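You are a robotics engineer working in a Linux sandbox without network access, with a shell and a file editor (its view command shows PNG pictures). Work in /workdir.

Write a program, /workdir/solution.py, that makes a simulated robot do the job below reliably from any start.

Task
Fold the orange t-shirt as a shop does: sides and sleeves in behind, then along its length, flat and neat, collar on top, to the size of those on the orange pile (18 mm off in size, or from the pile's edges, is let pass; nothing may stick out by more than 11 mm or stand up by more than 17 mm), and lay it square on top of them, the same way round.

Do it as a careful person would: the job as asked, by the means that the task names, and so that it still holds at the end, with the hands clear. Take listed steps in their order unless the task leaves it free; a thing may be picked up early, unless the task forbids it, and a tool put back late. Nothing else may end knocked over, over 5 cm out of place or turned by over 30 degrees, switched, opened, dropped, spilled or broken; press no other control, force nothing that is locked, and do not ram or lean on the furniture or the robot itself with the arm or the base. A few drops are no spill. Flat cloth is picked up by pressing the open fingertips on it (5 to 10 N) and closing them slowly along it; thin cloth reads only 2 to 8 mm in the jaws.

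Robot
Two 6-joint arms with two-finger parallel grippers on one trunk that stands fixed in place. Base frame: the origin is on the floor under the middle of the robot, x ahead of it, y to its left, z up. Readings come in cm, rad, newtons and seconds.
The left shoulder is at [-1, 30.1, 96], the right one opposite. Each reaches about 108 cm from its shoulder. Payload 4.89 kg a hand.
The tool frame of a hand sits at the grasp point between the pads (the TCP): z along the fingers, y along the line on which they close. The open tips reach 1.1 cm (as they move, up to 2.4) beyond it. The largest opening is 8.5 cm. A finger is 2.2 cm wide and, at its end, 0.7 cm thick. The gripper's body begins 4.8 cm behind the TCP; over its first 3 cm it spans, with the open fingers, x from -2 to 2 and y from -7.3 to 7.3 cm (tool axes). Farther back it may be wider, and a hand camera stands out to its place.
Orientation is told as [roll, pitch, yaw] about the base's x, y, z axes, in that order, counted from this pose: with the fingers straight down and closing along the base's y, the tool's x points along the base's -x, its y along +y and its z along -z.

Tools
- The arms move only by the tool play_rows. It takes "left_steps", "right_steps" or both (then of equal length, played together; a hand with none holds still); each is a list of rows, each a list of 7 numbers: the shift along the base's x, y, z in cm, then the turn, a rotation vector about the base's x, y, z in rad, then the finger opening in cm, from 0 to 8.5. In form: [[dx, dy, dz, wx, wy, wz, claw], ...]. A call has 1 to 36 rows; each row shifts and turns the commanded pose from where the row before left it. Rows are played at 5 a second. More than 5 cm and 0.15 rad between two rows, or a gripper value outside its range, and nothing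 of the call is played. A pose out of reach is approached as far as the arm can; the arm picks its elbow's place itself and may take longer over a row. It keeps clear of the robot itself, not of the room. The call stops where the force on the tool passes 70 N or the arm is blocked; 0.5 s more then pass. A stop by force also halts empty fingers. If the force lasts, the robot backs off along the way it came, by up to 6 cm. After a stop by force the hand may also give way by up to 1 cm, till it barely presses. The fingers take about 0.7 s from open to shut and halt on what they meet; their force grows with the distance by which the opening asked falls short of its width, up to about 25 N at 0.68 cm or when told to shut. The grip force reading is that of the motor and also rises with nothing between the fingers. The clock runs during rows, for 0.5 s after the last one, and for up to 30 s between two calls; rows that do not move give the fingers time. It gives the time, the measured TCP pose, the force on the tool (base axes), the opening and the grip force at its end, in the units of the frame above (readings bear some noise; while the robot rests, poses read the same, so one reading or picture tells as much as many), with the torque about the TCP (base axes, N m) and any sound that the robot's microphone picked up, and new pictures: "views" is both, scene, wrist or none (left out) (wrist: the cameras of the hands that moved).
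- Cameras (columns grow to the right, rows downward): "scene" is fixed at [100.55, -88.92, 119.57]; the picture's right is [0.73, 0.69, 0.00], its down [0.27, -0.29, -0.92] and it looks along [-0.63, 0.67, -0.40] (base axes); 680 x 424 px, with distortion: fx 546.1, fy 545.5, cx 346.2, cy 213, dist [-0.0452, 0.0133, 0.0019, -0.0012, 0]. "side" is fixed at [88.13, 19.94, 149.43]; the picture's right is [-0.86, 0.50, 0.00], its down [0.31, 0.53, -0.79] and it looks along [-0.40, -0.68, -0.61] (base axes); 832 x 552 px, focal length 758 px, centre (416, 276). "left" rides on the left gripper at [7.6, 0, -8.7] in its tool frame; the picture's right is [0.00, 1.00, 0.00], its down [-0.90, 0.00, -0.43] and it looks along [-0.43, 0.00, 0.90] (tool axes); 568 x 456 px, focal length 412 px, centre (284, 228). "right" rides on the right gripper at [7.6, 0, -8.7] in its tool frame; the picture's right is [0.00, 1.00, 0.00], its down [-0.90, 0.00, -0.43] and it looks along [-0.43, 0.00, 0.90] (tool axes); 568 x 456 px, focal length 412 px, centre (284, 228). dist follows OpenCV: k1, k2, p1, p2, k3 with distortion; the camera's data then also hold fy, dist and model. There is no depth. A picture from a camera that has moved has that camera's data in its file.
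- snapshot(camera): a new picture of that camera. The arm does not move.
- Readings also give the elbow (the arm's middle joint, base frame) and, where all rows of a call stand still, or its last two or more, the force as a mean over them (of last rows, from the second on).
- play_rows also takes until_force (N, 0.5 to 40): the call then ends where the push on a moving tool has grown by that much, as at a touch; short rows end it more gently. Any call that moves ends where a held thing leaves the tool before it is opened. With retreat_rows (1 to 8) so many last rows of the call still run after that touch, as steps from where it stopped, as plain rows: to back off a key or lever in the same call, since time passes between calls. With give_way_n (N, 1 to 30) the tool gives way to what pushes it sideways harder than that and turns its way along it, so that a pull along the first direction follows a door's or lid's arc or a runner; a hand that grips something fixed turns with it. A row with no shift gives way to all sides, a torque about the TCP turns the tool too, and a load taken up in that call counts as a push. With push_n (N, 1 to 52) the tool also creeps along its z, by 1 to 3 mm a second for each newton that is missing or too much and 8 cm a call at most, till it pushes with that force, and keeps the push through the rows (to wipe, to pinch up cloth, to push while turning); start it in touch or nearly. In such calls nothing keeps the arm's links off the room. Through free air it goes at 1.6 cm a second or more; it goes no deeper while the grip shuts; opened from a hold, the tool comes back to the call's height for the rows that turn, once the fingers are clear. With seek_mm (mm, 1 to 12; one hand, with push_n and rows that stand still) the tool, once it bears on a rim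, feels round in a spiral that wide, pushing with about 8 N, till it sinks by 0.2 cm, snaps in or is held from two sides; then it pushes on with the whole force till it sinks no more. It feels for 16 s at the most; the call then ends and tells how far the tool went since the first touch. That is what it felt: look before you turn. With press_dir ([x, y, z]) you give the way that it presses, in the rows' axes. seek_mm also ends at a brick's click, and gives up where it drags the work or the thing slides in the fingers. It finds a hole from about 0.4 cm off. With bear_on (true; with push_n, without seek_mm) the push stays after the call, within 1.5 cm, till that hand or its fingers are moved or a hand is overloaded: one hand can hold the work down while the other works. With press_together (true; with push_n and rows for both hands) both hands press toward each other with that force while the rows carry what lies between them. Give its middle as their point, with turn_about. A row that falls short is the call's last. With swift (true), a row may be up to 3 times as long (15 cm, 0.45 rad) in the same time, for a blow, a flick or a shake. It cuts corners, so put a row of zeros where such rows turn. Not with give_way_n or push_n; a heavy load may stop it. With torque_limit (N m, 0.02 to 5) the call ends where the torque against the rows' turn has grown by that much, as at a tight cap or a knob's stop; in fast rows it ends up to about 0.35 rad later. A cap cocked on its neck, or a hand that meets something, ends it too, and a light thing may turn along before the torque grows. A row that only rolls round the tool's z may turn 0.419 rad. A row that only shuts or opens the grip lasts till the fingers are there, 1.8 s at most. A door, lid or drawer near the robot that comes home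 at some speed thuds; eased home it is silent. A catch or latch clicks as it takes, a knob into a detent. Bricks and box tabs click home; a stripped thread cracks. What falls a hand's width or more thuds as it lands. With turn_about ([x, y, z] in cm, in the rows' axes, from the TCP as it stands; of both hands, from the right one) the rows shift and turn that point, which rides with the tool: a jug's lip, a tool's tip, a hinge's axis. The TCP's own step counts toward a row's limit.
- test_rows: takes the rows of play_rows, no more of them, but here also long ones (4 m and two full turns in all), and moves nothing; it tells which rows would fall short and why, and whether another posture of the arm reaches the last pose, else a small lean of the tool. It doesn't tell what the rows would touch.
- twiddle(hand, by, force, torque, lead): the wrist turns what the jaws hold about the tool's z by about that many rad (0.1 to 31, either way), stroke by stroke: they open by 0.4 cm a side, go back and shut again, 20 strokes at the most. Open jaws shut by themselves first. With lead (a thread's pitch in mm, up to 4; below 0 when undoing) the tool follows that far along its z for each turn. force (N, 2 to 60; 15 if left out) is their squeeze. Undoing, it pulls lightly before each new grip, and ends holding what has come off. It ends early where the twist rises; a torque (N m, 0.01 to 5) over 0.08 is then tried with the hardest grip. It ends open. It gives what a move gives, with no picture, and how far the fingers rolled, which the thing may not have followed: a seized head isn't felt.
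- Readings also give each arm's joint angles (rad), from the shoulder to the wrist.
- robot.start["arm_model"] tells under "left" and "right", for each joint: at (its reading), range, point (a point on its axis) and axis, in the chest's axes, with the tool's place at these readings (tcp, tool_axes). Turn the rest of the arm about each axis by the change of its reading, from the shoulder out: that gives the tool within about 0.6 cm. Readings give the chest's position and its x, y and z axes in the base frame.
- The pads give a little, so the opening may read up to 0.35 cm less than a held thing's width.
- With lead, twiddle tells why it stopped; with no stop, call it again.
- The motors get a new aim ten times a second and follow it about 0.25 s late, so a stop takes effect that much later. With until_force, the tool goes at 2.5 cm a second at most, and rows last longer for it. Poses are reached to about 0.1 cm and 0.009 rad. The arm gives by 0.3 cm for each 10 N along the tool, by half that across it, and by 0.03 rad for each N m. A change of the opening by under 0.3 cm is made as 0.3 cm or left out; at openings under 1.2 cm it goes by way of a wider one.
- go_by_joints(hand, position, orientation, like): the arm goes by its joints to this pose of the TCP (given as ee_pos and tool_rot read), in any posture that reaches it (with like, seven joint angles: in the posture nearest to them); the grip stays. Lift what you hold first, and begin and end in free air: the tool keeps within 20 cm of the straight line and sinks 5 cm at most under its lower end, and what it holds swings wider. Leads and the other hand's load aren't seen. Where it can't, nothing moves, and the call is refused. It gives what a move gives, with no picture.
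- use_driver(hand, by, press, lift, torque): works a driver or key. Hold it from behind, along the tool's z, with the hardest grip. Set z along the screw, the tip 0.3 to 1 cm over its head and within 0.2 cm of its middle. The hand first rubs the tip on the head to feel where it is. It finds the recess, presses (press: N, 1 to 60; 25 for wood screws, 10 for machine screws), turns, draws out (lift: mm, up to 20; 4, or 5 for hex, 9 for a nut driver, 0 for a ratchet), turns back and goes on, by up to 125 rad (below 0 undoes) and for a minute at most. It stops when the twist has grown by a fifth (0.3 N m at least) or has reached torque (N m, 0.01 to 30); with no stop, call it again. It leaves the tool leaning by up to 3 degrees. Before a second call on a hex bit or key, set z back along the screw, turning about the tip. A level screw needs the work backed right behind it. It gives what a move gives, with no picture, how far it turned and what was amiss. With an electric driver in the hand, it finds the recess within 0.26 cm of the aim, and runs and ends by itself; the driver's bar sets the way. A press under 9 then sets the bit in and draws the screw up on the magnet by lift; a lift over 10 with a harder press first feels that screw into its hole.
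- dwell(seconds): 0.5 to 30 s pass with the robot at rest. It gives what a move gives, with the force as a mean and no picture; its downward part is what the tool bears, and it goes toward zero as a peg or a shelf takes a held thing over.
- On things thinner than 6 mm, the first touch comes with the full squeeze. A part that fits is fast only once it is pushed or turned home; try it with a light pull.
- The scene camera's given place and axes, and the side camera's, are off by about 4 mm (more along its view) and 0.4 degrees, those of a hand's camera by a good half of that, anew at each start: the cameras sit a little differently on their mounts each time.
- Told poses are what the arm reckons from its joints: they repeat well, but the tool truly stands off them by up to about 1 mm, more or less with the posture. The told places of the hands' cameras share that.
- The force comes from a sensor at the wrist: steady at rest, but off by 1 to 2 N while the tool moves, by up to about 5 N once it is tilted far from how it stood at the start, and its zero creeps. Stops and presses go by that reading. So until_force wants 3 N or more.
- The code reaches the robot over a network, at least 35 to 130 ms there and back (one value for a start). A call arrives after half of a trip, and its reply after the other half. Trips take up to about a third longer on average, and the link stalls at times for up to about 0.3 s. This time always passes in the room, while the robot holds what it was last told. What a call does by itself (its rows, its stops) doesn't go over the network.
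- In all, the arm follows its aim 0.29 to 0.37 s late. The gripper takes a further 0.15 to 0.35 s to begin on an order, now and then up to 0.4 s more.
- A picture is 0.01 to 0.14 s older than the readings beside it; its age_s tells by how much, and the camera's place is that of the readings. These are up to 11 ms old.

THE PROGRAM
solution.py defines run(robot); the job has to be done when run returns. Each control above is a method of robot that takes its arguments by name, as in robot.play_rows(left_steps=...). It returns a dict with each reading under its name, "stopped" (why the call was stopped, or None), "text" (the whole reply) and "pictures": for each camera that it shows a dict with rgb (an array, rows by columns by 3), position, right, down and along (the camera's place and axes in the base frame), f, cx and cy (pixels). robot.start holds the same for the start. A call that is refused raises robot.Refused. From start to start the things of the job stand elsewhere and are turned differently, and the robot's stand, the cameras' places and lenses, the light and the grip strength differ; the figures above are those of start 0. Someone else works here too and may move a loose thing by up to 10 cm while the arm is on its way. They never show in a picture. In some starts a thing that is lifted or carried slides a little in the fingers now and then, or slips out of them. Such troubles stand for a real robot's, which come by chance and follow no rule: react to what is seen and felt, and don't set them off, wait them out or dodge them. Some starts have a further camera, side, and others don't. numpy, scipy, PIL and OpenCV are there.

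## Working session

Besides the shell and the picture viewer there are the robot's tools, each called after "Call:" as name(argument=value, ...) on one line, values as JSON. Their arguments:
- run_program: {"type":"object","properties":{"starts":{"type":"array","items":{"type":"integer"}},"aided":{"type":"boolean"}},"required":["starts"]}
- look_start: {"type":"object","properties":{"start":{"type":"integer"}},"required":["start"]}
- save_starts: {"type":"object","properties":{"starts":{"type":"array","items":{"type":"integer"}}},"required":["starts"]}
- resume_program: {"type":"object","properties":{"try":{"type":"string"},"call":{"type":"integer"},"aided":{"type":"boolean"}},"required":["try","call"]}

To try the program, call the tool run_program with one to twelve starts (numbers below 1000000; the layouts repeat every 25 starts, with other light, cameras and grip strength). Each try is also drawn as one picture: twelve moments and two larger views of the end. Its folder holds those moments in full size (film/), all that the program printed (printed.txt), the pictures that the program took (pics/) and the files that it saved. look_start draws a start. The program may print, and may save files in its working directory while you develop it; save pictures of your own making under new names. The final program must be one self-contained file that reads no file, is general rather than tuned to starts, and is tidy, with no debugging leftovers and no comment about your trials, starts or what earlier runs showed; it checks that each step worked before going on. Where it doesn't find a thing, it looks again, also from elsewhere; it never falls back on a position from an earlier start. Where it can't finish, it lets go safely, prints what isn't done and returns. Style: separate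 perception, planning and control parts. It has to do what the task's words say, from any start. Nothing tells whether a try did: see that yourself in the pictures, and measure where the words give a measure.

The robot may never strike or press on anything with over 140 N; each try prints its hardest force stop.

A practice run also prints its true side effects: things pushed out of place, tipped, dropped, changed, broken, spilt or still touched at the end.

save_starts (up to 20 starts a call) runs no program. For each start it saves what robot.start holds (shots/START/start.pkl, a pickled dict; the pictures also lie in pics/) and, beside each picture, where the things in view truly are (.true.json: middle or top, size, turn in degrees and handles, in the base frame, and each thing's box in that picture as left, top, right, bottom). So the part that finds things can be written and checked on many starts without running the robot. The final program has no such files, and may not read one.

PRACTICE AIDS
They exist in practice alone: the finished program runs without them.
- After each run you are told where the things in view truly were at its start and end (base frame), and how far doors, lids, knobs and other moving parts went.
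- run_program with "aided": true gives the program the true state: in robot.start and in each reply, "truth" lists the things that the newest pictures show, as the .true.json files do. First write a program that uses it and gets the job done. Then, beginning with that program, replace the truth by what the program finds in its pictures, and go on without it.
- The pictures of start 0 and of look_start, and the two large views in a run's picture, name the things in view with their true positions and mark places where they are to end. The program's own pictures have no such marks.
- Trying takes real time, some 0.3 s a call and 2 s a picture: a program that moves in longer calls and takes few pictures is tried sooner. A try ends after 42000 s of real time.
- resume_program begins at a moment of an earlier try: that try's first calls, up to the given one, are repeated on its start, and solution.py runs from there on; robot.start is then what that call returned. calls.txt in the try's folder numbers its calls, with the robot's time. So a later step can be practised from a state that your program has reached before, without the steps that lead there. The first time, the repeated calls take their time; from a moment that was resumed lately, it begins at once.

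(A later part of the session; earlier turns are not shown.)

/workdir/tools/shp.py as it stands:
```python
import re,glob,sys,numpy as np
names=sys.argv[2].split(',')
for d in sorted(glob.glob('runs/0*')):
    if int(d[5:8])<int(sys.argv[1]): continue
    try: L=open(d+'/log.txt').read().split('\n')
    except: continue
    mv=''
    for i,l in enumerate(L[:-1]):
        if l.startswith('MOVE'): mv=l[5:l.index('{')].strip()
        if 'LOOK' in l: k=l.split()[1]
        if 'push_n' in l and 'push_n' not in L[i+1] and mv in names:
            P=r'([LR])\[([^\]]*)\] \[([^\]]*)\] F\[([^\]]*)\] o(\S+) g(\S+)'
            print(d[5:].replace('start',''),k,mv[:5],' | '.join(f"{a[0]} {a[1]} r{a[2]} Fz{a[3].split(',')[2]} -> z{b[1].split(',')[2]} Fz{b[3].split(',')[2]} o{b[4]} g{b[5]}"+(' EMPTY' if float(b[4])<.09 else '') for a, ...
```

```bash
cd /workdir && cat dev/b2_shape.py
```

```text
# The shirt lying flat, in cm: u across it, v from the hem toward the collar.
HEM_CORNER, CUFF_CORNER, COLLAR_CORNER = np.array([17.0, 0.0]), np.array([26.5, 34.0]), np.array([5.5, 46.4])
HALF_OUTLINE = np.array([HEM_CORNER, (16.5, 27.5), (19.3, 26.0), CUFF_CORNER, (14.5, 42.0), (6.4, 45.4), COLLAR_CORNER, (0, 45.1)])
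OUTLINE = np.vstack([HALF_OUTLINE, HALF_OUTLINE[-2::-1] * (-1, 1)])
SHIRT_MIDDLE, PRINT_MIDDLE = np.array([0.0, 23.5]), np.array([0.0, 27.0])
MIRROR = np.array([-1, 1])


def shirt_top(u):
    """How far the shirt reaches from its hem at a distance from its middle line."""
    return np.interp(np.abs(u), *HALF_OUTLINE[:2:-1].T)


def distance_field(mask):
    """Signed distance in cm from a mask's border, below zero inside."""
    return ((ndimage.distance_transform_edt(~mask) - ndimage.distance_transform_edt(mask)) * CELL).astype(np.float32)


def sample(field, rows, cols):
    return ndimage.map_coordinates(field, [rows, cols], order=1, mode="nearest")


def outline_field():
    canvas = np.zeros((320, 320), np.uint8)
    cv2.fillPoly(canvas, [np.round((OUTLINE - SHIRT_MIDDLE + 40) / CELL * 16).astype(np.int32)], 1, shift=4)
    return distance_field(canvas > 0) + CELL / 2


OUTLINE_FIELD = outline_field()


def outside_shirt(uv):
    """How far points of the shirt's own plane lie outside its outline."""
    cells = (uv - SHIRT_MIDDLE + 40) / CELL
    return sample(OUTLINE_FIELD, cells[..., 1], cells[..., 0])


class Drape:
    """The shirt on the table, doubled over along one crease at most."""

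    def __init__(self, centre, angle, crease_angle=0.0, crease_offset=99.0):
        self.frame = Frame(np.asarray(centre) - SHIRT_MIDDLE[1] * heading(angle), heading(angle))
        self.crease_normal, self.crease_offset = heading(crease_angle), crease_offset
        self.match = 0.0

    def beyond_crease(self, uv):
        return (uv - SHIRT_MIDDLE) @ self.crease_normal - self.crease_offset

    def mirrored(self, uv):
        return uv - 2 * self.beyond_crease(uv)[..., None] * self.crease_normal

    def place(self, uv):
        """Where points of the shirt lie on the table."""
        uv = np.asarray(uv, float)
        return self.frame.world(np.where(self.beyond_crease(uv)[..., None] > 0, self.mirrored(uv), uv))

    def cover(self, xy, softness):
        """1 where the shirt covers the table, 0 elsewhere."""
        uv = self.frame.local(xy)
        outside = np.maximum(self.beyond_crease(uv), np.minimum(outside_shirt(uv), outside_shirt(self.mirrored(uv))))
        return np.clip(0.5 - outside / softness, 0, 1)


COARSE_GRID = np.stack(np.meshgrid(*[np.arange(-36, 36.1, 1.5)] * 2), -1).reshape(-1, 2)


@functools.cache
def drape_catalogue():
    """Outlines of the shirt with all sorts of creases, each centred on its own middle."""
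    entries, covers = [], []
    for crease_angle in np.radians(np.arange(0, 360, 6)):
        for offset in np.arange(0, 29, 1.5):
            weights = Drape((0, 0), 0, crease_angle, offset).cover(COARSE_GRID, 1.5)
            centre = -weights @ COARSE_GRID / weights.sum()
            entries.append((centre, crease_angle, offset))
            covers.append(Drape(centre, 0, crease_angle, offset).cover(COARSE_GRID, 1.5))
    return entries, np.array(covers, np.float32)


def refine_drape(mask_field, points, guess):
    """Adjusts a drape's numbers (angles are scaled to cm at 20 cm) till it covers the mask best."""
    seen = np.clip(0.5 - sample(mask_field, *xy_to_cell(points)), 0, 1)

    def build(p):
        return Drape(p[:2], p[2] / 20, *((p[3] / 20, p[4]) if len(p) > 3 else ()))

    def mismatch(p):
        cover = build(p).cover(points, 1.0)
        return np.abs(cover - seen).sum() / np.maximum(cover, seen).sum()

    simplex = np.vstack([guess, guess + 1.2 * np.eye(len(guess))])
    result = optimize.minimize(mismatch, guess, method="Nelder-Mead", options=dict(initial_simplex=simplex, xatol=0.05, fatol=1e-4))
    drape = build(result.x)
    drape.match = 1 - result.fun
    return drape


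def fit_drapes(mask):
    """The flat shirt that explains a mask best, and the best creased ones."""
    field, middle = distance_field(mask), points_of(mask).mean(0)
    points = MAP_XY[::4, ::4][field[::4, ::4] < 9]
    angles = np.radians(np.arange(0, 360, 5))
    turned = np.array([np.clip(0.5 - sample(field, *xy_to_cell(Frame(middle, heading(a)).world(COARSE_GRID[:, ::-1])))
                               / 1.5, 0, 1) for a in angles], np.float32)
    entries, covers = drape_catalogue()
    common = covers @ turned.T
    matches = common / (covers.sum(1)[:, None] + turned.sum(1) - common)
    creased = []
    for _ in range(6):
        entry, turn = np.unravel_index(matches.argmax(), matches.shape)
        centre, crease_angle, offset = entries[entry]
        start = Frame(middle, heading(angles[turn])).world(centre[::-1])
        creased.append(refine_drape(field, points, np.array([*start, 20 * angles[turn], 20 * crease_angle, offset])))
        matches[:, np.abs(wrap(angles - angles[turn])) < 0.3] = 0
    flat = max((refine_drape(field, points, np.array([*middle, 20 * a])) for a in np.arange(6) * np.pi / 3), key=lambda d: d.match)
    return flat, sorted(creased, key=lambda d: -d.match)


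@dataclass
class Corner:
    """A corner of the cloth's outline; `fill` is 0.25 at a right angle and 0.5 at a straight edge."""
    tip: np.ndarray
    inward: np.ndarray
    fill: float


def corners_of(mask, radius=3.5):
    kernel = disc(radius).astype(np.float32)
    fill = cv2.filter2D(mask.astype(np.float32), -1, kernel / kernel.sum())
    border = mask & ~grown(mask, -CELL)
    tips, fills, points = points_of(border), fill[border], points_of(mask)
    corners = []
    for i in np.argsort(fills):
        if fills[i] > 0.42 and corners:
            break
        if fills[i] <= fills[distance(tips, tips[i]) < 3].min() and all(distance(c.tip, tips[i]) > 3 for c in corners):
            inward = unit(points[distance(points, tips[i]) < radius].mean(0) - tips[i])
            corners.append(Corner(tips[i], inward, float(fills[i])))
    return corners


class Cloth:
    """What a view from above tells about the loose shirt."""

    def __init__(self, view, mask):
        self.mask, self.points, self.pale = mask, points_of(mask), view.pale
        self.middle = self.points.mean(0)
        self.corners = corners_of(mask)
        self.print_points = points_of(grown(grown(mask, -1) & view.pale, -CELL))

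    def drapes(self):
        return fit_drapes(self.mask)

    def face_up(self, drape):
        """Whether the part of a drape that is not doubled over shows its front; None if that can't be told."""
        shown = (distance(self.print_points, drape.place(PRINT_MIDDLE)) < 11).sum() * CELL ** 2
        overlaid = outside_shirt(drape.mirrored(PRINT_MIDDLE[None]))[0] < 2 or abs(drape.beyond_crease(PRINT_MIDDLE)) < 4
        if shown < 22 and overlaid:
            return None
        return bool(shown > 10) == bool(drape.beyond_crease(PRINT_MIDDLE) < 0)

    def extent(self, frame, axis, sign, across, band=0.6):
        """The outermost u (axis 0) or v (axis 1) of the cloth at a value of the other; 0 where there is none."""
        local = frame.local(self.points)
        lane = local[np.abs(local[:, 1 - axis] - across) < band, axis]
        return sign * (sign * lane).max() if len(lane) else 0.0

    def profile(self, frame, axis, sign, spots):
        return np.array([self.extent(frame, axis, sign, spot) for spot in spots])

    def locate(self, up, low, high):
        """The shirt's frame, given roughly its `up` and that it is folded in at u = low and u = high (or infinity)."""
        shape = COARSE_GRID + SHIRT_MIDDLE
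        shape = shape[(outside_shirt(shape) < 0) & (low < shape[:, 0]) & (shape[:, 0] < high)]
        frame = Frame(self.middle - Frame((0, 0), up).direction(shape.mean(0)), up)
        creases = [u for u in (low, high) if np.isfinite(u)]
        sides, spots = (creases, np.arange(4, 40, 3.0)) if creases else ((-16.8, 16.8), np.arange(4, 23, 2.0))
        for _ in range(3):
            offsets = np.mean([self.profile(frame, 0, np.sign(u), spots) - u for u in sides], 0)
            slope, offset = stats.siegelslopes(offsets, spots)
            frame = Frame(frame.world((offset, 0)), frame.direction((slope, 1)))
            frame = Frame(frame.world((0, np.median(self.profile(frame, 1, -1, np.arange(-8, 9, 2))))), frame.up)
        return frame

    def match(self, frame, low, high):
        """How well the cloth covers the outline of a shirt folded in at u = low and u = high."""
        uv = frame.local(MAP_XY[::2, ::2]).reshape(-1, 2)
        wanted, seen = (outside_shirt(uv) < 0) & (low < uv[:, 0]) & (uv[:, 0] < high), self.mask[::2, ::2].ravel()
        return (wanted & seen).sum() / (wanted | seen).sum()

    def flat_frame(self):
        """The shirt's frame if its body lies flat, whatever the sleeves do; else None."""
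        flat = self.drapes[0]
        if flat.match < 0.8:
            return None
        frame = self.locate(flat.frame.up, -np.inf, np.inf)
        across, along = np.array([-14.0, -10, -5.5, 0, 5.5, 10, 14]), (3, 8, 14, 20)
        flaws = [self.profile(frame, 1, -1, across), self.profile(frame, 1, 1, across[2:5]) - shirt_top(across[2:5]),
                 self.profile(frame, 0, 1, along) - self.profile(frame, 0, -1, along) - 33.5]
        return frame if np.abs(np.concatenate(flaws)).max() < 3.0 else None

    def box(self, up):
        """The rectangle round a folded shirt, with v nearest to `up`."""
        frame = box_round(self.mask).frame
        frame = Frame(frame.origin, frame.axis_nearest(up))
        spots = np.arange(-7, 8, 2.0)
        sides = [self.profile(frame, 0, sign, spots) for sign in (-1, 1)]
        frame = Frame(frame.origin, frame.direction((stats.siegelslopes(np.mean(sides, 0), spots)[0], 1)))
        low, high = (np.array([np.median(self.profile(frame, 0, sign, spots)), self.extent(frame, 1, sign, 0, 8)]) for sign in (-1, 1))
        return Box(Frame(frame.world((low + high) / 2), frame.up), high - low)


def box_round(mask):
    """The least rectangle round a mask."""
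    centre, size, degrees = cv2.minAreaRect(points_of(mask).astype(np.float32))
    return Box(Frame(centre, heading(np.radians(degrees))), np.array(size[::-1]))


def pile_likeness(mask):
    """How well a blob fills a rectangle of about a folded shirt's size."""
    size = box_round(mask).size
    return mask.sum() * CELL ** 2 / size.prod() if 17 < size.min() and size.max() < 31 else 0.0


def folded_shirt_box(view, mask):
    """The rectangle of a folded shirt, with v toward the end where the collar's seams show."""
    box = box_round(mask)
    grey = np.log(view.rgb[..., 0].astype(np.float32) + 5)
    seams = np.abs(cv2.GaussianBlur(grey, (0, 0), 1.0) - cv2.GaussianBlur(grey, (0, 0), 4.0))
    ways = []
    for sign in (1, -1):
        ways += [Box(Frame(box.frame.origin, sign * box.frame.up), box.size),
                 Box(Frame(box.frame.origin, sign * box.frame.side), box.size[::-1])]
    plain = grown(mask, -2.2)

    def collar_signs(way):
        return seams[plain & (distance(MAP_XY, way.frame.world((0, way.size[1] / 2 - 3))) < 5.5)].mean()

    return max((w for w in ways if w.size[1] > w.size[0] - 0.5), key=collar_signs)


# Flaws are told by name as multiples of what is let pass.
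def long_flaws(cloth, frame, low, high):
    """The flaws of a shirt that should be folded in at u = low and u = high (or infinity)."""
    flaws = {"the outline is wrong": (1 - cloth.match(frame, low, high)) / 0.15,
             "the hem is crooked": np.abs(cloth.profile(frame, 1, -1, np.arange(-8, 9, 2))).max() / 1.6}
    for u, name in ((low, "right"), (high, "left")):
        if np.isfinite(u):
            flaws[f"the {name} fold is crooked"] = np.abs(cloth.profile(frame, 0, np.sign(u), np.arange(3, 43, 3)) - u).max() / 1.5
        else:
            edge = np.abs(cloth.profile(frame, 0, np.sign(u), np.arange(3, 23, 3)))
            flaws[f"the {name} side is uneven"] = np.abs(edge - HEM_CORNER[0]).max() / 2.5
    return flaws


def print_flaw(cloth, box):
    shown = (cloth.pale & (box.outside(MAP_XY) < -2)).sum() * CELL ** 2
    return {"the front isn't on top": 8 / max(shown, 1)}


def package_flaws(cloth, package, size, strip_length):
    """The flaws of the folded shirt on the table."""
    sides = [sign * cloth.profile(package.frame, 0, sign, np.arange(-9, 10, 2)) for sign in (1, -1)]
    return {"the size is wrong": np.abs(package.size - size - 0.5).max() / 1.4,
            "the shoulders miss the hem": (2 * package.size[1] - strip_length + 1.1) / 2.6,
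            "a side is crooked": np.abs(np.array(sides) - package.size[0] / 2).max() / 1.1, **print_flaw(cloth, package)}


def flat_level(relief, pile_top):
    """The level of the top of a shirt that lies flat on the pile."""
    return min(relief.top(), pile_top + 2.2)


def stack_flaws(cloth, relief, pile, pile_top):
    """The flaws of the shirt on the pile."""
    level = flat_level(relief, pile_top)
    hump = max((z - level for _, _, z in relief.peaks(level + 0.5)), default=0.0)
    bare = np.mean(relief.heights(pile.size / 2 - 1.4) < pile_top + 0.2)
    return {"it sticks out": pile.outside(cloth.points).max() / 1.55, "it leaves the pile bare": bare / 0.015,
            "it stands up": hump / 1.05, **print_flaw(cloth, pile)}
```

```bash
cd /workdir && cat dev/b_percep.py; cat dev/f_full.py; cat dev/x_debug.py
```

```text
# ---------------------------------------------------------------- perception
CELL = 0.25
MAP_X, MAP_Y = (12.0, 124.0), (-112.0, 96.0)
MAP_SHAPE = (int((MAP_X[1] - MAP_X[0]) / CELL), int((MAP_Y[1] - MAP_Y[0]) / CELL))


def cell_to_xy(rows, cols):
    return np.stack([MAP_X[1] - np.asarray(rows) * CELL, MAP_Y[1] - np.asarray(cols) * CELL], -1)


def xy_to_cell(xy):
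    xy = np.asarray(xy, float)
    return (MAP_X[1] - xy[..., 0]) / CELL, (MAP_Y[1] - xy[..., 1]) / CELL


MAP_XY = cell_to_xy(*np.indices(MAP_SHAPE))


def project(picture, points):
    offset = np.asarray(points, float) - picture["position"]
    depth = np.maximum(offset @ picture["along"], 1e-3)
    u = picture["f"] * (offset @ picture["right"]) / depth + picture["cx"]
    v = picture["f"] * (offset @ picture["down"]) / depth + picture["cy"]
    return np.clip(np.stack([u, v], -1) - 0.5, -10, 2000).astype(np.float32)


def clear_of_fingers(picture):
    """The pixels of a hand camera that the open fingers don't cover."""
    height, width = picture["rgb"].shape[:2]
    clear = np.ones((height, width), np.uint8)
    outline = np.array([(-0.32, 0.125), (-0.44, 0.125), (-0.8, 0.45), (-0.8, 0.7), (-0.44, 0.7), (-0.305, 0.3)])
    for side in (1, -1):
        corners = outline * (side, 1) * picture["f"] + (picture["cx"], picture["cy"])
        cv2.fillPoly(clear, [corners.astype(np.int32)], 0)
    clear[:2] = clear[-2:] = clear[:, :2] = clear[:, -2:] = 0
    return clear


def flatten(picture, z):
    """A hand camera's picture laid on the level plane z, and how steeply it sees each cell."""
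    points = at_height(MAP_XY, z)
    pixels = project(picture, points)
    rgb = cv2.remap(np.asarray(picture["rgb"]), pixels, None, cv2.INTER_LINEAR)
    seen = cv2.remap(clear_of_fingers(picture), pixels, None, cv2.INTER_NEAREST)
    offset = picture["position"] - points
    return rgb, seen * offset[..., 2] / np.linalg.norm(offset, axis=-1)


def orange(rgb):
    r, g, b = np.moveaxis(cv2.GaussianBlur(rgb, (0, 0), 0.6).astype(np.float32), -1, 0)
    return (r - g > 0.17 * (r + g)) & (r - b > 0.3 * (r + b)) & (r > 28)


def disc(radius):
    size = 2 * int(round(radius / CELL)) + 1
    return cv2.getStructuringElement(cv2.MORPH_ELLIPSE, (size, size))


def grown(mask, radius):
    change = cv2.dilate if radius > 0 else cv2.erode
    return change(mask.astype(np.uint8), disc(abs(radius))) > 0


class TopView:
    """The table from above, joined from hand-camera pictures."""

    def __init__(self, pictures, z):
        self.layers, steepness = map(np.array, zip(*(flatten(p, z) for p in pictures)))
        self.rgb = np.take_along_axis(self.layers, steepness.argmax(0)[None, ..., None], 0)[0]
        self.covered = steepness > 0
        self.seen = self.covered.any(0)
        self.rgb[~self.seen] = 0
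        self.orange = orange(self.rgb) & self.seen
        self.pale = self.seen & (self.rgb[..., 2] > 0.6 * self.rgb[..., 0])

    def blobs(self, without=False, least_area=120.0):
        """The patches of orange cloth, largest first."""
        labels, _ = ndimage.label(grown(grown(self.orange > without, 0.3), -0.3))
        areas = np.bincount(labels.ravel()) * CELL ** 2
        return [ndimage.binary_fill_holes(labels == i) for i in np.argsort(-areas) if i and areas[i] > least_area]

    def shows_all_of(self, mask):
        return self.seen[grown(mask, 0.75)].all()

    def misses(self, box):
        """Whether bare table shows where a box of cloth should be."""
        return (self.seen & ~self.orange & (box.outside(MAP_XY) < -3)).sum() * CELL ** 2 > 25


def points_of(mask):
    return MAP_XY[mask]


def table_bounds(view, inside):
    """Near, far and left edge of the light table top round a place on it; None for one that isn't seen."""
    brightness = np.log(np.array([cv2.GaussianBlur(layer.mean(2), (0, 0), 1.0) for layer in view.layers]) + 5)
    brightness[~np.array([grown(seen & ~grown(view.orange, 3), -1) for seen in view.covered])] = np.nan
    row, col = (int(c) for c in xy_to_cell(inside))

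    def edge(lanes, start, step):
        drops = (lanes - np.roll(lanes, -6 * step, 0)).reshape(len(lanes), -1)
        score = np.array([np.nanmedian(drop) if np.isfinite(drop).sum() > 30 else 0 for drop in drops])
        index = np.arange(start, len(score) - 7 if step > 0 else 7, step)
        hits = np.flatnonzero(score[index] > 0.12)
        if not len(hits):
            return None
        first = index[hits[0]:hits[0] + 8]
        return first[score[first].argmax()] + 3 * step

    lengthwise = np.moveaxis(brightness[:, :, max(col - 120, 0):col + 80], 1, 0)
    crosswise = np.moveaxis(brightness[:, max(row - 60, 0):row + 80], 2, 0)
    edges = ((MAP_X, edge(lengthwise, row, 1)), (MAP_X, edge(lengthwise, row, -1)), (MAP_Y, edge(crosswise, col, -1)))
    return [None if cell is None else limits[1] - cell * CELL for limits, cell in edges]


def weave_of(picture):
    """The fine pattern in a hand camera's picture."""
    grey = np.log(np.asarray(picture["rgb"], np.float32)[..., :2].sum(2) + 10)
    return (cv2.GaussianBlur(grey, (0, 0), 0.5) - cv2.GaussianBlur(grey, (0, 0), 3)) * clear_of_fingers(picture)


class Relief:
    """The heights of the orange cloth round a frame's origin, found by matching its weave between pictures."""
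    STEP, REACH = 0.125, 18.0

    def __init__(self, pictures, frame, lowest, highest):
        axis = np.arange(-self.REACH, self.REACH, self.STEP)
        self.uv = np.stack(np.meshgrid(axis, axis, indexing="ij"), -1)
        self.xy, self.pictures = frame.world(self.uv), pictures
        levels, weaves = np.arange(lowest, highest, 0.1), [weave_of(p) for p in pictures]
        agreement = np.array([self.agreement(weaves, z) for z in levels])
        self.z = ndimage.median_filter(levels[agreement.argmax(0)], 5)
        inside = [cv2.erode(orange(np.asarray(p["rgb"])).astype(np.uint8), np.ones((5, 5), np.uint8)) | 1 - clear_of_fingers(p)
                  for p in pictures]
        self.known = (agreement.max(0) > 0.3) & np.all(self.laid(inside, self.z), 0)

    def laid(self, images, z):
        return [cv2.remap(image, project(p, at_height(self.xy, z)), None, cv2.INTER_LINEAR) for image, p in zip(images, self.pictures)]

    def agreement(self, weaves, z):
        """How well the pictures agree about each cell if it lies at the level z: 1 is fully."""
        def blur(image, radius):
            return cv2.GaussianBlur(image, (0, 0), radius / self.STEP) + 1e-7

        layers = [layer / np.sqrt(blur(layer ** 2, 0.4) + 1e-6) for layer in self.laid(weaves, z)]
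        return (blur(sum(layers) ** 2, 0.6) / blur(sum(layer ** 2 for layer in layers), 0.6) - 1) / (len(layers) - 1)

    def heights(self, half_size):
        """The known heights within a rectangle round the origin."""
        heights = self.z[self.known & (np.abs(self.uv) < half_size).all(-1)]
        if len(heights) * self.STEP ** 2 < 20:
            raise Mishap("the cloth's height can't be seen")
        return heights

    def top(self):
        """The level of the cloth's top."""
        return np.median(self.heights(9))

    def peaks(self, level):
        """The places (x, y, z) that stand above a level, highest first."""
        z, places = ndimage.median_filter(np.where(self.known & (np.abs(self.uv) < 14).all(-1), self.z, 0), 5), []
        while z.max() > level:
            cell = np.unravel_index(z.argmax(), z.shape)
            near = distance(self.xy, self.xy[cell])
            places.append(at_height(self.xy[(near < 2) & (z > z[cell] - 0.25)].mean(0), z[cell]))
            z[near < 4.5] = 0
        return places

    def spot_above(self, level):
        """The place (x, y, z) deepest inside the cloth that lies above a level; None if there is hardly any."""
        raised = self.known & (self.z > level)
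        share = cv2.GaussianBlur(raised.astype(np.float32), (0, 0), 3 / self.STEP) * raised
        cell = np.unravel_index(share.argmax(), share.shape)
        return at_height(self.xy[cell], self.z[cell]) if share[cell] > 0.25 else None


MOVES = 24


def run(robot):
    robot = spy(robot)
    old = Job.demand
    def demand(j, flaws):
        n, j.moves = j.moves, 0
        try: old(j, flaws)
        finally: j.moves = n
    Job.demand = demand
    plain_run(robot)


import time


class Spy:
    """Development wrapper: logs every call."""
    def __init__(s, robot):
        s.r = robot; s.start = robot.start; s.t0 = time.time(); s.n = 0; s.truth = robot.start.get('truth'); s.Refused = robot.Refused; s.k = 0
        s.f = open('log.txt', 'w')
    def note(s, *a):
        print(*a, file=s.f, flush=True)
    def __getattr__(s, name):
        def call(**k):
            res = getattr(s.r, name)(**k); s.n += 1
            if res.get('truth'): s.truth = res['truth']
            if name == 'snapshot': s.note(f"#{s.n} snap {k['camera']}")
            elif name == 'test_rows': s.note(f"#{s.n} test", res['text'][:200])
            elif 'clock' in res:
                hs = [h for h in HANDS if h + '_steps' in k] or HANDS
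                opts = {a: b for a, b in k.items() if not a.endswith('_steps')}
                s.note(f"#{s.n} [{time.time()-s.t0:.0f}s] t={res['clock']} n={len(k.get(hs[0]+'_steps',[]))}", opts or '', res['stopped'] or '',
                       *[f"{h[0].upper()}{np.round(res[h+'_ee_pos'],1).tolist()} {np.round(res[h+'_tool_rot'],2).tolist()} F{res[h+'_contact_force']} o{res[h+'_opening']} g{res[h+'_grip_force']}".replace(', ', ',') for h in hs],
                       *[l for l in res['text'].split('\n') if 'short' in l or 'sound' in l])
            return res
        return call
    def shirt(s):
        return next((t for t in s.truth or [] if t['name'] == 'orange t-shirt'), None)
    def show(s, view, name, marks=(), lines=(), mask=None):
        im = np.ascontiguousarray(view.rgb[..., ::-1])
        s.k += 1
        cv2.imwrite(f'raw{s.k:02d}_{name}.png', im)
        t = s.shirt()
        if t:
            for p, l in zip(t['own_corners'] + [t['neck']], ['H', 'h', 'S', 's', 'N']):
                cv2.circle(im, s.px(p), 2, (255, 0, 0), -1); cv2.putText(im, l, s.px(p), 0, .45, (255, 0, 0), 1)
            s.note('  truth', s.k, name, {a: t[a] for a in ('own_corners', 'neck', 'top_z', 'lies_open', 'corners')})
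        s.last = (f'top{s.k:02d}_{name}.png', im)
        s.add(marks, lines)
    def px(s, p):
        return tuple(int(round(float(c))) for c in xy_to_cell(np.asarray(p)[:2])[::-1])
    def add(s, marks=(), lines=(), colour=(255, 255, 0)):
        name, im = s.last
        for p in marks: cv2.circle(im, s.px(p), 4, (0, 255, 0), 1)
        for l in lines: cv2.polylines(im, [np.array([s.px(p) for p in l])], False, colour, 1)
        cv2.imwrite(name, im)


def dense(P, n=12):
    return np.vstack([a + (b - a) * np.linspace(0, 1, n)[:, None] for a, b in zip(P, np.roll(P, -1, 0))])


def spy(robot):
    global SPY
    SPY = Spy(robot); SPY.step = 'survey'; SPY.piles = None; SPY.view = None

    def hook(cls, name, before=None, after=None):
        old = getattr(cls, name)
        def new(self, *a, **k):
            if before: before(self, *a, **k)
            r = old(self, *a, **k)
            if after: after(self, r, *a, **k)
            return r
        setattr(cls, name, new)

    def viewed(v, *a, **k):
        SPY.view = v
        piles = [(t['centre'][:2], t['yaw']) for t in SPY.truth or [] if t['name'].startswith('folded')]
        if piles and piles != SPY.piles: SPY.note('  TRUEPILE', piles); SPY.piles = piles

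    def looked(j, r, *a, **k):
        spreading = SPY.step in ('ends', 'cuffs', 'side', 'hem')
        if spreading:
            flat, cr = j.cloth.drapes; d = flat if flat.match > cr[0].match - .02 else cr[0]
        SPY.show(SPY.view, SPY.step.replace(' ', ''), lines=[d.place(dense(OUTLINE))] if spreading else [])
        SPY.note('  LOOK', SPY.k, SPY.step, 'area', round(j.cloth.mask.sum() * CELL ** 2), *(('flat', round(flat.match, 3), 'creased', round(cr[0].match, 3), 'face_up', j.cloth.face_up(d), 'FLAT' if j.cloth.flat_frame else '') if spreading else ()))

    def moving(h, move):
        SPY.step = move.name
        SPY.note('MOVE', move.name, {n: (g.xy.round(1).tolist(), move.lay[n][-1][0].round(1).tolist()) for n, g in move.grasps.items()}, 'way', np.round(move.release.way, 2), 'slack', round(move.slack, 1))
        if hasattr(SPY, 'last'):
            SPY.add(lines=[np.array([g.xy + normal_of(g.ridge) * g.opening / 2, g.xy - normal_of(g.ridge) * g.opening / 2, g.xy, g.xy + g.ridge]) - np.array(g.sweep) * g.opening / 2 for g in move.grasps.values()], colour=(0, 255, 0))

    def locating(j, up, low, high):
        c = j.cloth; f = c.locate(up, low, high)
        SPY.note('  LOCATE', f.origin.round(1), round(np.degrees(angle_of(f.up)), 1), 'match', round(c.match(f, low, high), 3))
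        for sg in (1, -1): SPY.note('    side', sg, c.profile(f, 0, sg, range(2, 45, 4)).round(1).tolist())
        for sg in (1, -1): SPY.note('    end', sg, c.profile(f, 1, sg, range(-9, 10, 3)).round(1).tolist())
        SPY.add(lines=[f.world(np.clip(dense(OUTLINE), (low, -9), (high, 99)))])

    def relieved(j, r):
        SPY.rk = SPY.__dict__.get('rk', 0) + 1
        paint = cv2.applyColorMap(np.clip((r.z - r.top() + 2.5) / 4.5 * 255, 0, 255).astype(np.uint8), cv2.COLORMAP_TURBO) * r.known[..., None]
        rgb = r.laid([np.asarray(p['rgb']) for p in r.pictures], np.where(r.known, r.z, r.top() - 1))[1][..., ::-1]
        cv2.imwrite(f'relief{SPY.rk:02d}_{SPY.step.replace(" ", "")}.png', np.hstack([a.swapaxes(0, 1)[::-1, ::-1] for a in (rgb, paint)]))
        SPY.note('  RELIEF', SPY.rk, 'top', round(r.top(), 2), 'peaks', [(j.pile.frame.local(p[:2]).round().tolist(), round(float(p[2]), 1)) for p in r.peaks(r.top() + .6)], 'known', round(r.known.sum() * r.STEP ** 2), 'true top', (SPY.shirt() or {}).get('top_z'))

    def piled(j, r, z):
        if SPY.step == 'stack':
            pile = j.pile
            SPY.show(r[0], 'placed', lines=[pile.frame.world(np.array([(1, 1), (1, -1), (-1, -1), (-1, 1), (1, 1)]) * pile.size / 2)])
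            report_box(Cloth(*r), pile)
            t = SPY.shirt()
            if t: SPY.note('  TRUE corners in pile frame', pile.frame.local(np.array(t['corners'])[:, :2]).round(1).tolist(), 'neck', pile.frame.local(t['neck'][:2]).round(1), t['neck'][2], 'top', t['top_z'])

    def failing(h, place):
        import sys
        SPY.note('PUTDOWN', sys.exc_info()[1])

    hook(TopView, '__init__', after=viewed)
    hook(Job, 'locate', before=locating); hook(Job, 'look', after=looked); hook(Job, 'relief', after=relieved); hook(Job, 'view_pile', after=piled)
    hook(Job, 'demand', before=lambda j, flaws: SPY.note('  DEMAND', j.moves, {k: round(float(v), 2) for k, v in flaws.items()}))
    hook(Job, 'find_pile', after=lambda j, r: SPY.note('  PILE', r, j.pile.frame.origin.round(1), round(np.degrees(angle_of(j.pile.frame.up)) - 90, 1), j.pile.size.round(1), 'top', round(j.pile_top, 2), j.table))
    hook(Cloth, 'box', after=lambda c, b, up: report_box(c, b))
    hook(Hands, 'perform', before=moving); hook(Hands, 'put_down', before=failing)
    return SPY


def report_box(c, b):
    f = b.frame
    SPY.note('  BOX', f.origin.round(1), round(np.degrees(angle_of(f.up)), 1), b.size.round(1))
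    for sg in (1, -1): SPY.note('    side', sg, c.profile(f, 0, sg, range(-10, 11, 2)).round(1).tolist())
    for sg in (1, -1): SPY.note('    end', sg, c.profile(f, 1, sg, range(-9, 10, 3)).round(1).tolist())


plain_run = run
```

```bash
cd /workdir && cat /tmp/sub.py; cat tools/crs.py; python3 tools/crs.py 36; python3 tools/shp.py 37 "length fold,drawing" | tail -50
```

```text
def sub(f,*pairs):
    s=open(f).read()
    for a,b in zip(pairs[::2],pairs[1::2]):
        assert a in s,(f,a); s=s.replace(a,b)
    open(f,'w').write(s)
import re,glob,sys,numpy as np,ast
out=[]
for d in sorted(glob.glob('runs/0*')):
    if int(d[5:8])<int(sys.argv[1]): continue
    try: L=open(d+'/log.txt').read().split('\n')
    except: continue
    mv=''
    for i,l in enumerate(L[:-3]):
        if l.startswith('MOVE'): mv=l[5:l.index('{')].strip()
        if 'LOOK' in l: k=l.split()[1]
        if l.startswith('  truth'): t=ast.literal_eval(l[l.index('{'):])
        if 'push_n' in l and 'push_n' not in L[i+1] and mv=='crease':
            P=r'([LR])\[([^\]]*)\] \[([^\]]*)\] F\[([^\]]*)\] o(\S+) g(\S+)'
            hs=list(zip(*(re.findall(P,L[i+j]) for j in range(3))))
            if len(hs)<2: continue
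            hem=np.mean(t['own_corners'][:2],0)
            hs.sort(key=lambda h:np.linalg.norm(np.array(h[0][1].split(','),float)-hem))
            nxt=next((x for x in L[i:] if 'DEMAND' in x or 'PUTDOWN' in x),'')
            res=ast.literal_eval(nxt[nxt.index('{'):]) if 'DEMAND' in nxt else {nxt[:30]:9}
            w=max(res,key=res.get)
            out.append((float(hs[0][1][4]),d[5:].replace('start','')+' '+k+' '+' | '.join(f"{a[0]} z{a[1].split(',')[2]} tilt{np.hypot(*map(float,a[2].split(',')[:2])):.2f} Fz{a[3].split(',')[2]}>{b[3].split(',')[2]} o{b[4]}>{c[4]} g{b[5]}" for a,b,c in hs)+f'  {res[w]} {w[4:] if res[w]>.9 else ""}'))
for o in sorted(out): print(o[1])
040_212 22 R z76.8 tilt0.52 Fz4.6>4.5 o0.19>0.19 g31.3 | L z76.5 tilt0.00 Fz7.4>5.0 o0.53>0.47 g4.6  2.86 left side is uneven
036_150 10 L z76.6 tilt0.00 Fz5.6>5.3 o0.24>0.2 g42.0 | R z76.5 tilt0.00 Fz7.1>3.8 o0.29>0.29 g42.0  0.72 
036_155 5 R z76.5 tilt0.00 Fz7.0>5.0 o0.24>0.24 g26.1 | L z76.6 tilt0.00 Fz4.4>5.1 o0.53>0.44 g5.1  1.29 left side is uneven
040_215 7 R z76.5 tilt0.00 Fz4.6>2.9 o0.24>0.24 g27.5 | L z76.5 tilt0.00 Fz5.1>5.6 o0.36>0.36 g28.0  0.65 
036_162 6 R z77.2 tilt0.15 Fz5.4>1.9 o0.27>0.24 g5.8 | L z76.6 tilt0.00 Fz5.2>3.9 o0.48>0.44 g4.0  1.69 left side is uneven
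040_206 8 L z76.5 tilt0.00 Fz4.9>2.4 o0.27>0.24 g38.8 | R z76.4 tilt0.00 Fz6.9>5.5 o0.32>0.32 g38.9  0.46 
037_192 5 R z76.7 tilt0.00 Fz5.7>3.4 o0.29>0.23 g39.6 | L z76.5 tilt0.00 Fz7.4>7.5 o0.47>0.44 g4.8  0.49 
040_221 26 R z76.5 tilt0.00 Fz5.9>3.2 o0.29>0.29 g4.4 | L z76.4 tilt0.00 Fz8.6>5.8 o0.56>0.36 g3.2  1.05 left side is uneven
037_176 28 R z76.5 tilt0.00 Fz5.6>4.2 o0.32>0.32 g29.6 | L z76.5 tilt0.00 Fz7.8>5.9 o0.36>0.36 g7.9  0.59 
040_200 11 R z76.5 tilt0.00 Fz6.1>4.4 o0.35>0.35 g14.9 | L z76.4 tilt0.00 Fz6.4>4.7 o0.41>0.35 g10.9  0.59 
037_176 6 R z76.5 tilt0.00 Fz6.8>4.7 o0.36>0.36 g7.0 | L z76.5 tilt0.01 Fz7.6>6.8 o0.43>0.41 g6.9  0.67 
037_181 13 R z76.5 tilt0.00 Fz6.9>4.6 o0.36>0.36 g20.1 | L z76.6 tilt0.00 Fz4.4>2.9 o0.48>0.44 g4.1  0.72 
040_221 18 R z76.6 tilt0.01 Fz5.6>3.1 o0.36>0.33 g4.9 | L z76.6 tilt0.06 Fz5.7>3.9 o0.48>0.33 g4.4  2.2 right side is uneven
037_192 14 R z76.8 tilt0.00 Fz5.7>4.1 o0.39>0.36 g39.7 | L z76.6 tilt0.09 Fz6.3>2.1 o0.36>0.36 g8.0  0.69 
040_202 5 R z76.8 tilt0.00 Fz4.8>3.1 o0.39>0.36 g5.6 | L z76.5 tilt0.00 Fz6.7>4.6 o0.51>0.45 g4.4  0.61 
037_181 23 L z76.7 tilt0.00 Fz4.6>5.7 o0.4>0.29 g19.2 | R z76.4 tilt0.00 Fz8.9>7.3 o0.52>0.4 g4.4  0.7 
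037_183 11 R z76.5 tilt0.00 Fz5.1>5.2 o0.4>0.36 g6.5 | L z76.5 tilt0.00 Fz5.6>3.8 o0.32>0.32 g40.9  0.76 
040_213 9 R z76.6 tilt0.00 Fz5.2>3.9 o0.4>0.4 g10.5 | L z76.5 tilt0.00 Fz5.3>5.7 o0.43>0.43 g6.2  0.5 
040_223 7 R z76.6 tilt0.00 Fz6.2>4.6 o0.4>0.4 g8.4 | L z76.5 tilt0.00 Fz5.3>5.1 o0.52>0.32 g4.0  0.81 
040_205 11 R z76.5 tilt0.00 Fz7.3>5.1 o0.41>0.41 g6.5 | L z76.6 tilt0.00 Fz5.0>5.6 o0.48>0.44 g7.2  0.67 
040_205 7 R z76.5 tilt0.00 Fz8.9>6.8 o0.41>0.24 g3.1 | L z76.6 tilt0.00 Fz4.8>5.2 o0.51>0.31 g3.9  1.17 right fold is crooked
037_176 18 R z76.6 tilt0.00 Fz5.2>4.7 o0.43>0.41 g6.9 | L z76.5 tilt0.00 Fz5.1>2.1 o0.41>0.41 g5.3  0.62 
040_212 14 L z76.6 tilt0.00 Fz5.0>4.8 o0.43>0.28 g5.0 | R z76.5 tilt0.00 Fz5.9>4.8 o0.53>0.31 g5.0  0.52 
040_212 6 L z76.6 tilt0.00 Fz5.9>5.1 o0.43>0.4 g5.7 | R z76.6 tilt0.05 Fz5.4>3.5 o0.43>0.31 g3.8  0.63 
036_148 8 R z76.6 tilt0.00 Fz6.3>3.2 o0.44>0.28 g3.3 | L z76.5 tilt0.00 Fz4.7>3.2 o0.48>0.32 g4.3  0.74 
036_149 8 R z76.6 tilt0.00 Fz6.5>4.5 o0.44>0.44 g5.5 | L z76.5 tilt0.00 Fz4.8>3.5 o0.48>0.44 g5.6  0.85 
040_219 7 R z76.5 tilt0.00 Fz5.2>3.0 o0.44>0.41 g5.2 | L z76.6 tilt0.00 Fz5.2>4.9 o0.41>0.41 g6.2  0.67 
040_221 5 R z76.6 tilt0.01 Fz6.8>4.8 o0.44>0.44 g5.1 | L z76.5 tilt0.00 Fz6.5>4.3 o0.29>0.29 g32.7  0.44 
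037_178 6 R z76.5 tilt0.00 Fz5.1>5.4 o0.48>0.44 g4.0 | L z76.5 tilt0.01 Fz7.5>4.4 o0.48>0.44 g4.6  0.63 
040_206 25 R z76.4 tilt0.00 Fz7.0>5.7 o0.49>0.32 g3.9 | L z76.5 tilt0.00 Fz5.1>4.7 o0.41>0.35 g12.2  0.51 
040_218 6 R z76.6 tilt0.00 Fz7.2>5.3 o0.49>0.23 g3.6 | L z76.4 tilt0.00 Fz5.9>6.2 o0.42>0.34 g9.8  0.48 
037_187 26 R z76.9 tilt0.68 Fz3.6>3.0 o0.51>0.49 g4.7 | L z76.6 tilt0.00 Fz6.9>3.8 o0.59>0.32 g3.2  2.05 hem is crooked
037_181 29 L z76.6 tilt0.00 Fz5.2>3.4 o0.52>0.48 g3.7 | R z76.5 tilt0.00 Fz6.7>5.5 o0.44>0.4 g6.3  0.65 
040_210 11 R z76.6 tilt0.00 Fz7.8>5.8 o0.56>0.32 g3.4 | L z76.5 tilt0.00 Fz6.4>3.9 o0.52>0.32 g3.6  0.76 
037_187 6 L z76.7 tilt0.18 Fz5.2>2.9 o0.57>0.35 g3.9 | R z76.6 tilt0.00 Fz6.3>5.2 o0.57>0.32 g3.7  0.94 hem is crooked
036_150 24 L z76.9 tilt0.21 Fz4.5>2.9 o0.59>0.44 g10.3 | R z76.5 tilt0.00 Fz8.2>4.8 o0.33>0.33 g41.3  1.8 right side is uneven
037_176 8 lengt L 49.1,34.9,76.8 r-0.01,-0.18,-2.49 Fz4.5 -> z77.1 Fz4.9 o0.41 g29.9 | R 34.7,25.9,76.6 r-0.02,-0.18,0.65 Fz3.6 -> z76.9 Fz3.5 o0.36 g29.3
037_176 20 lengt L 57.4,40.6,76.6 r0.0,-0.17,-2.53 Fz6.1 -> z76.9 Fz4.4 o0.24 g30.0 | R 43.0,31.0,76.7 r-0.0,-0.18,0.61 Fz4.1 -> z76.9 Fz3.0 o0.2 g29.9
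037_176 30 lengt L 50.4,35.8,76.7 r0.0,-0.18,-2.53 Fz5.6 -> z76.9 Fz4.2 o0.2 g30.1 | R 36.4,26.4,76.7 r-0.0,-0.18,0.61 Fz4.6 -> z76.9 Fz4.2 o0.32 g29.1
037_178 8 lengt L 63.6,45.8,76.7 r0.0,-0.16,-2.61 Fz5.3 -> z76.9 Fz5.0 o0.32 g22.4 | R 48.3,37.7,76.6 r-0.01,-0.18,0.53 Fz5.7 -> z76.8 Fz4.6 o0.32 g22.7
037_181 15 lengt L 78.6,38.6,76.8 r-0.01,-0.17,-2.72 Fz4.4 -> z76.9 Fz4.5 o0.36 g20.2 | R 62.7,33.1,76.6 r0.01,-0.23,0.42 Fz6.0 -> z76.8 Fz4.6 o0.0 g16.5 EMPTY
037_181 16 lengt L 79.0,38.0,76.7 r-0.02,-0.18,-2.73 Fz6.4 -> z77.0 Fz4.8 o0.33 g20.0 | R 63.3,33.2,76.6 r0.0,-0.23,0.41 Fz6.8 -> z76.8 Fz4.3 o0.2 g19.8
037_183 13 lengt L 53.0,38.9,76.7 r-0.02,-0.18,-2.45 Fz5.5 -> z77.0 Fz3.5 o0.29 g41.2 | R 38.9,29.6,76.6 r-0.02,-0.18,0.69 Fz5.1 -> z76.9 Fz3.7 o0.15 g40.7
037_187 8 lengt L 47.4,12.7,76.7 r0.01,-0.18,-0.38 Fz5.1 -> z76.9 Fz3.0 o0.41 g4.8 | R 63.3,7.2,76.7 r-0.0,-0.18,2.76 Fz4.8 -> z76.9 Fz4.5 o0.24 g21.7
037_192 7 lengt L 66.4,47.4,76.7 r0.01,-0.18,-2.62 Fz6.2 -> z77.0 Fz2.5 o0.31 g38.8 | R 52.3,38.0,76.8 r0.0,-0.18,0.54 Fz5.0 -> z77.0 Fz4.4 o0.16 g39.3
037_192 16 lengt L 56.5,33.6,76.6 r0.01,-0.19,-2.71 Fz4.9 -> z76.9 Fz5.9 o0.21 g37.1 | R 42.4,26.9,76.7 r-0.0,-0.21,0.43 Fz7.0 -> z76.9 Fz5.4 o0.31 g40.1
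040_200 13 lengt L 58.4,18.4,76.6 r0.0,-0.18,-2.1 Fz5.5 -> z76.9 Fz4.1 o0.23 g40.9 | R 50.0,3.5,76.7 r0.0,-0.18,1.04 Fz5.1 -> z76.9 Fz2.1 o0.23 g40.3
040_202 7 lengt L 56.4,46.0,76.7 r0.01,-0.17,-2.62 Fz5.2 -> z77.0 Fz5.2 o0.27 g23.0 | R 41.3,37.1,76.8 r0.0,-0.17,0.51 Fz3.4 -> z77.0 Fz3.1 o0.24 g22.6
040_205 13 lengt L 46.2,41.9,76.7 r0.01,-0.2,-2.61 Fz4.7 -> z77.0 Fz4.7 o0.31 g26.7 | R 32.5,33.7,76.6 r-0.0,-0.19,0.54 Fz5.6 -> z76.9 Fz4.1 o0.31 g26.3
040_206 10 drawi L 50.9,-7.0,76.7 r-0.0,-0.19,-1.0 Fz4.9 -> z76.9 Fz4.1 o0.19 g38.9 | R 59.1,-21.3,76.5 r-0.01,-0.19,2.14 Fz4.8 -> z76.7 Fz5.1 o0.59 g4.7
040_206 11 lengt L 46.2,-9.7,76.7 r0.0,-0.19,-1.05 Fz3.9 -> z76.9 Fz2.4 o0.24 g39.1 | R 54.1,-24.0,76.5 r-0.01,-0.19,2.09 Fz4.4 -> z76.8 Fz3.8 o0.35 g38.6
040_206 27 drawi L 76.7,41.0,76.7 r-0.01,0.18,0.53 Fz4.7 -> z76.9 Fz3.7 o0.27 g38.5 | R 62.3,32.0,76.5 r0.0,-0.19,0.54 Fz5.3 -> z76.8 Fz5.4 o0.27 g38.8
040_206 28 lengt L 67.9,55.6,76.7 r-0.01,0.18,0.55 Fz3.8 -> z76.9 Fz3.6 o0.35 g38.4 | R 53.2,45.8,76.7 r0.09,-0.52,0.53 Fz4.2 -> z76.8 Fz1.8 o0.32 g39.1
040_210 13 lengt L 61.2,50.4,76.6 r-0.02,0.17,0.54 Fz4.2 -> z76.9 Fz2.7 o0.28 g26.3 | R 47.1,40.0,76.8 r0.01,-0.17,0.54 Fz5.6 -> z77.0 Fz3.6 o0.36 g26.9
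040_212 8 drawi L 54.8,13.7,76.8 r-0.02,-0.16,-0.8 Fz5.4 -> z77.0 Fz4.8 o0.31 g31.7 | R 65.4,-0.4,76.6 r-0.03,-0.16,2.34 Fz6.0 -> z76.9 Fz6.1 o0.28 g31.5
040_212 9 lengt L 42.9,2.1,75.4 r-0.03,-0.16,-0.82 Fz0.8 -> z75.6 Fz-0.9 o0.0 g24.6 EMPTY | R 52.5,-12.9,76.6 r-0.04,-0.15,2.33 Fz6.6 -> z76.8 Fz5.2 o0.25 g26.1
040_212 16 drawi L 55.3,13.5,76.8 r-0.01,-0.16,-0.78 Fz5.6 -> z77.0 Fz3.8 o0.0 g25.7 EMPTY | R 66.0,-0.5,76.6 r-0.03,-0.16,2.36 Fz6.7 -> z76.9 Fz4.2 o0.47 g6.9
040_212 17 drawi L 55.4,13.9,76.8 r-0.0,-0.17,-0.79 Fz5.7 -> z77.0 Fz3.2 o0.0 g24.3 EMPTY | R 67.2,1.1,76.6 r-0.01,-0.17,2.36 Fz5.7 -> z76.9 Fz5.9 o0.37 g31.4
040_213 11 lengt L 57.6,43.4,76.8 r-0.02,-0.18,-2.53 Fz5.3 -> z77.0 Fz3.7 o0.4 g29.7 | R 42.9,35.0,76.7 r-0.02,-0.18,0.61 Fz4.1 -> z76.9 Fz2.8 o0.0 g24.0 EMPTY
040_213 12 lengt L 58.6,42.8,76.7 r-0.02,-0.18,-2.53 Fz6.6 -> z76.9 Fz4.9 o0.36 g30.2 | R 43.5,35.2,76.6 r-0.03,-0.18,0.61 Fz3.7 -> z76.9 Fz2.9 o0.22 g29.4
040_215 9 lengt L 56.2,39.6,76.7 r0.01,-0.19,-2.52 Fz4.6 -> z76.9 Fz1.1 o0.0 g21.9 EMPTY | R 42.9,29.8,76.7 r0.01,-0.18,0.62 Fz4.8 -> z77.0 Fz3.9 o0.2 g26.2
040_215 10 lengt L 56.8,40.0,76.7 r0.01,-0.18,-2.54 Fz4.5 -> z76.9 Fz2.4 o0.2 g28.1 | R 43.2,29.5,76.8 r0.01,-0.18,0.61 Fz4.2 -> z77.0 Fz3.0 o0.16 g27.8
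040_218 8 lengt L 51.6,40.5,76.7 r0.0,-0.18,-2.62 Fz3.7 -> z76.9 Fz3.7 o0.15 g33.0 | R 36.8,32.3,76.8 r-0.0,-0.18,0.52 Fz5.2 -> z77.0 Fz3.7 o0.34 g32.3
040_219 9 lengt L 50.7,40.3,76.8 r0.0,-0.2,-2.44 Fz3.8 -> z77.1 Fz1.5 o0.24 g23.8 | R 38.9,30.3,76.8 r0.0,-0.2,0.7 Fz4.3 -> z77.0 Fz3.4 o0.44 g7.7
040_221 7 lengt L 64.7,44.6,76.5 r0.0,-0.18,-2.63 Fz6.2 -> z76.7 Fz5.5 o0.29 g33.1 | R 49.8,36.0,76.8 r0.0,-0.18,0.52 Fz4.4 -> z77.0 Fz2.5 o0.33 g33.1
040_223 9 lengt L 55.4,47.6,76.6 r0.0,-0.18,-2.28 Fz5.1 -> z76.8 Fz6.0 o0.28 g37.9 | R 44.6,34.8,76.8 r0.0,-0.18,0.86 Fz4.8 -> z77.0 Fz2.6 o0.28 g37.7
```

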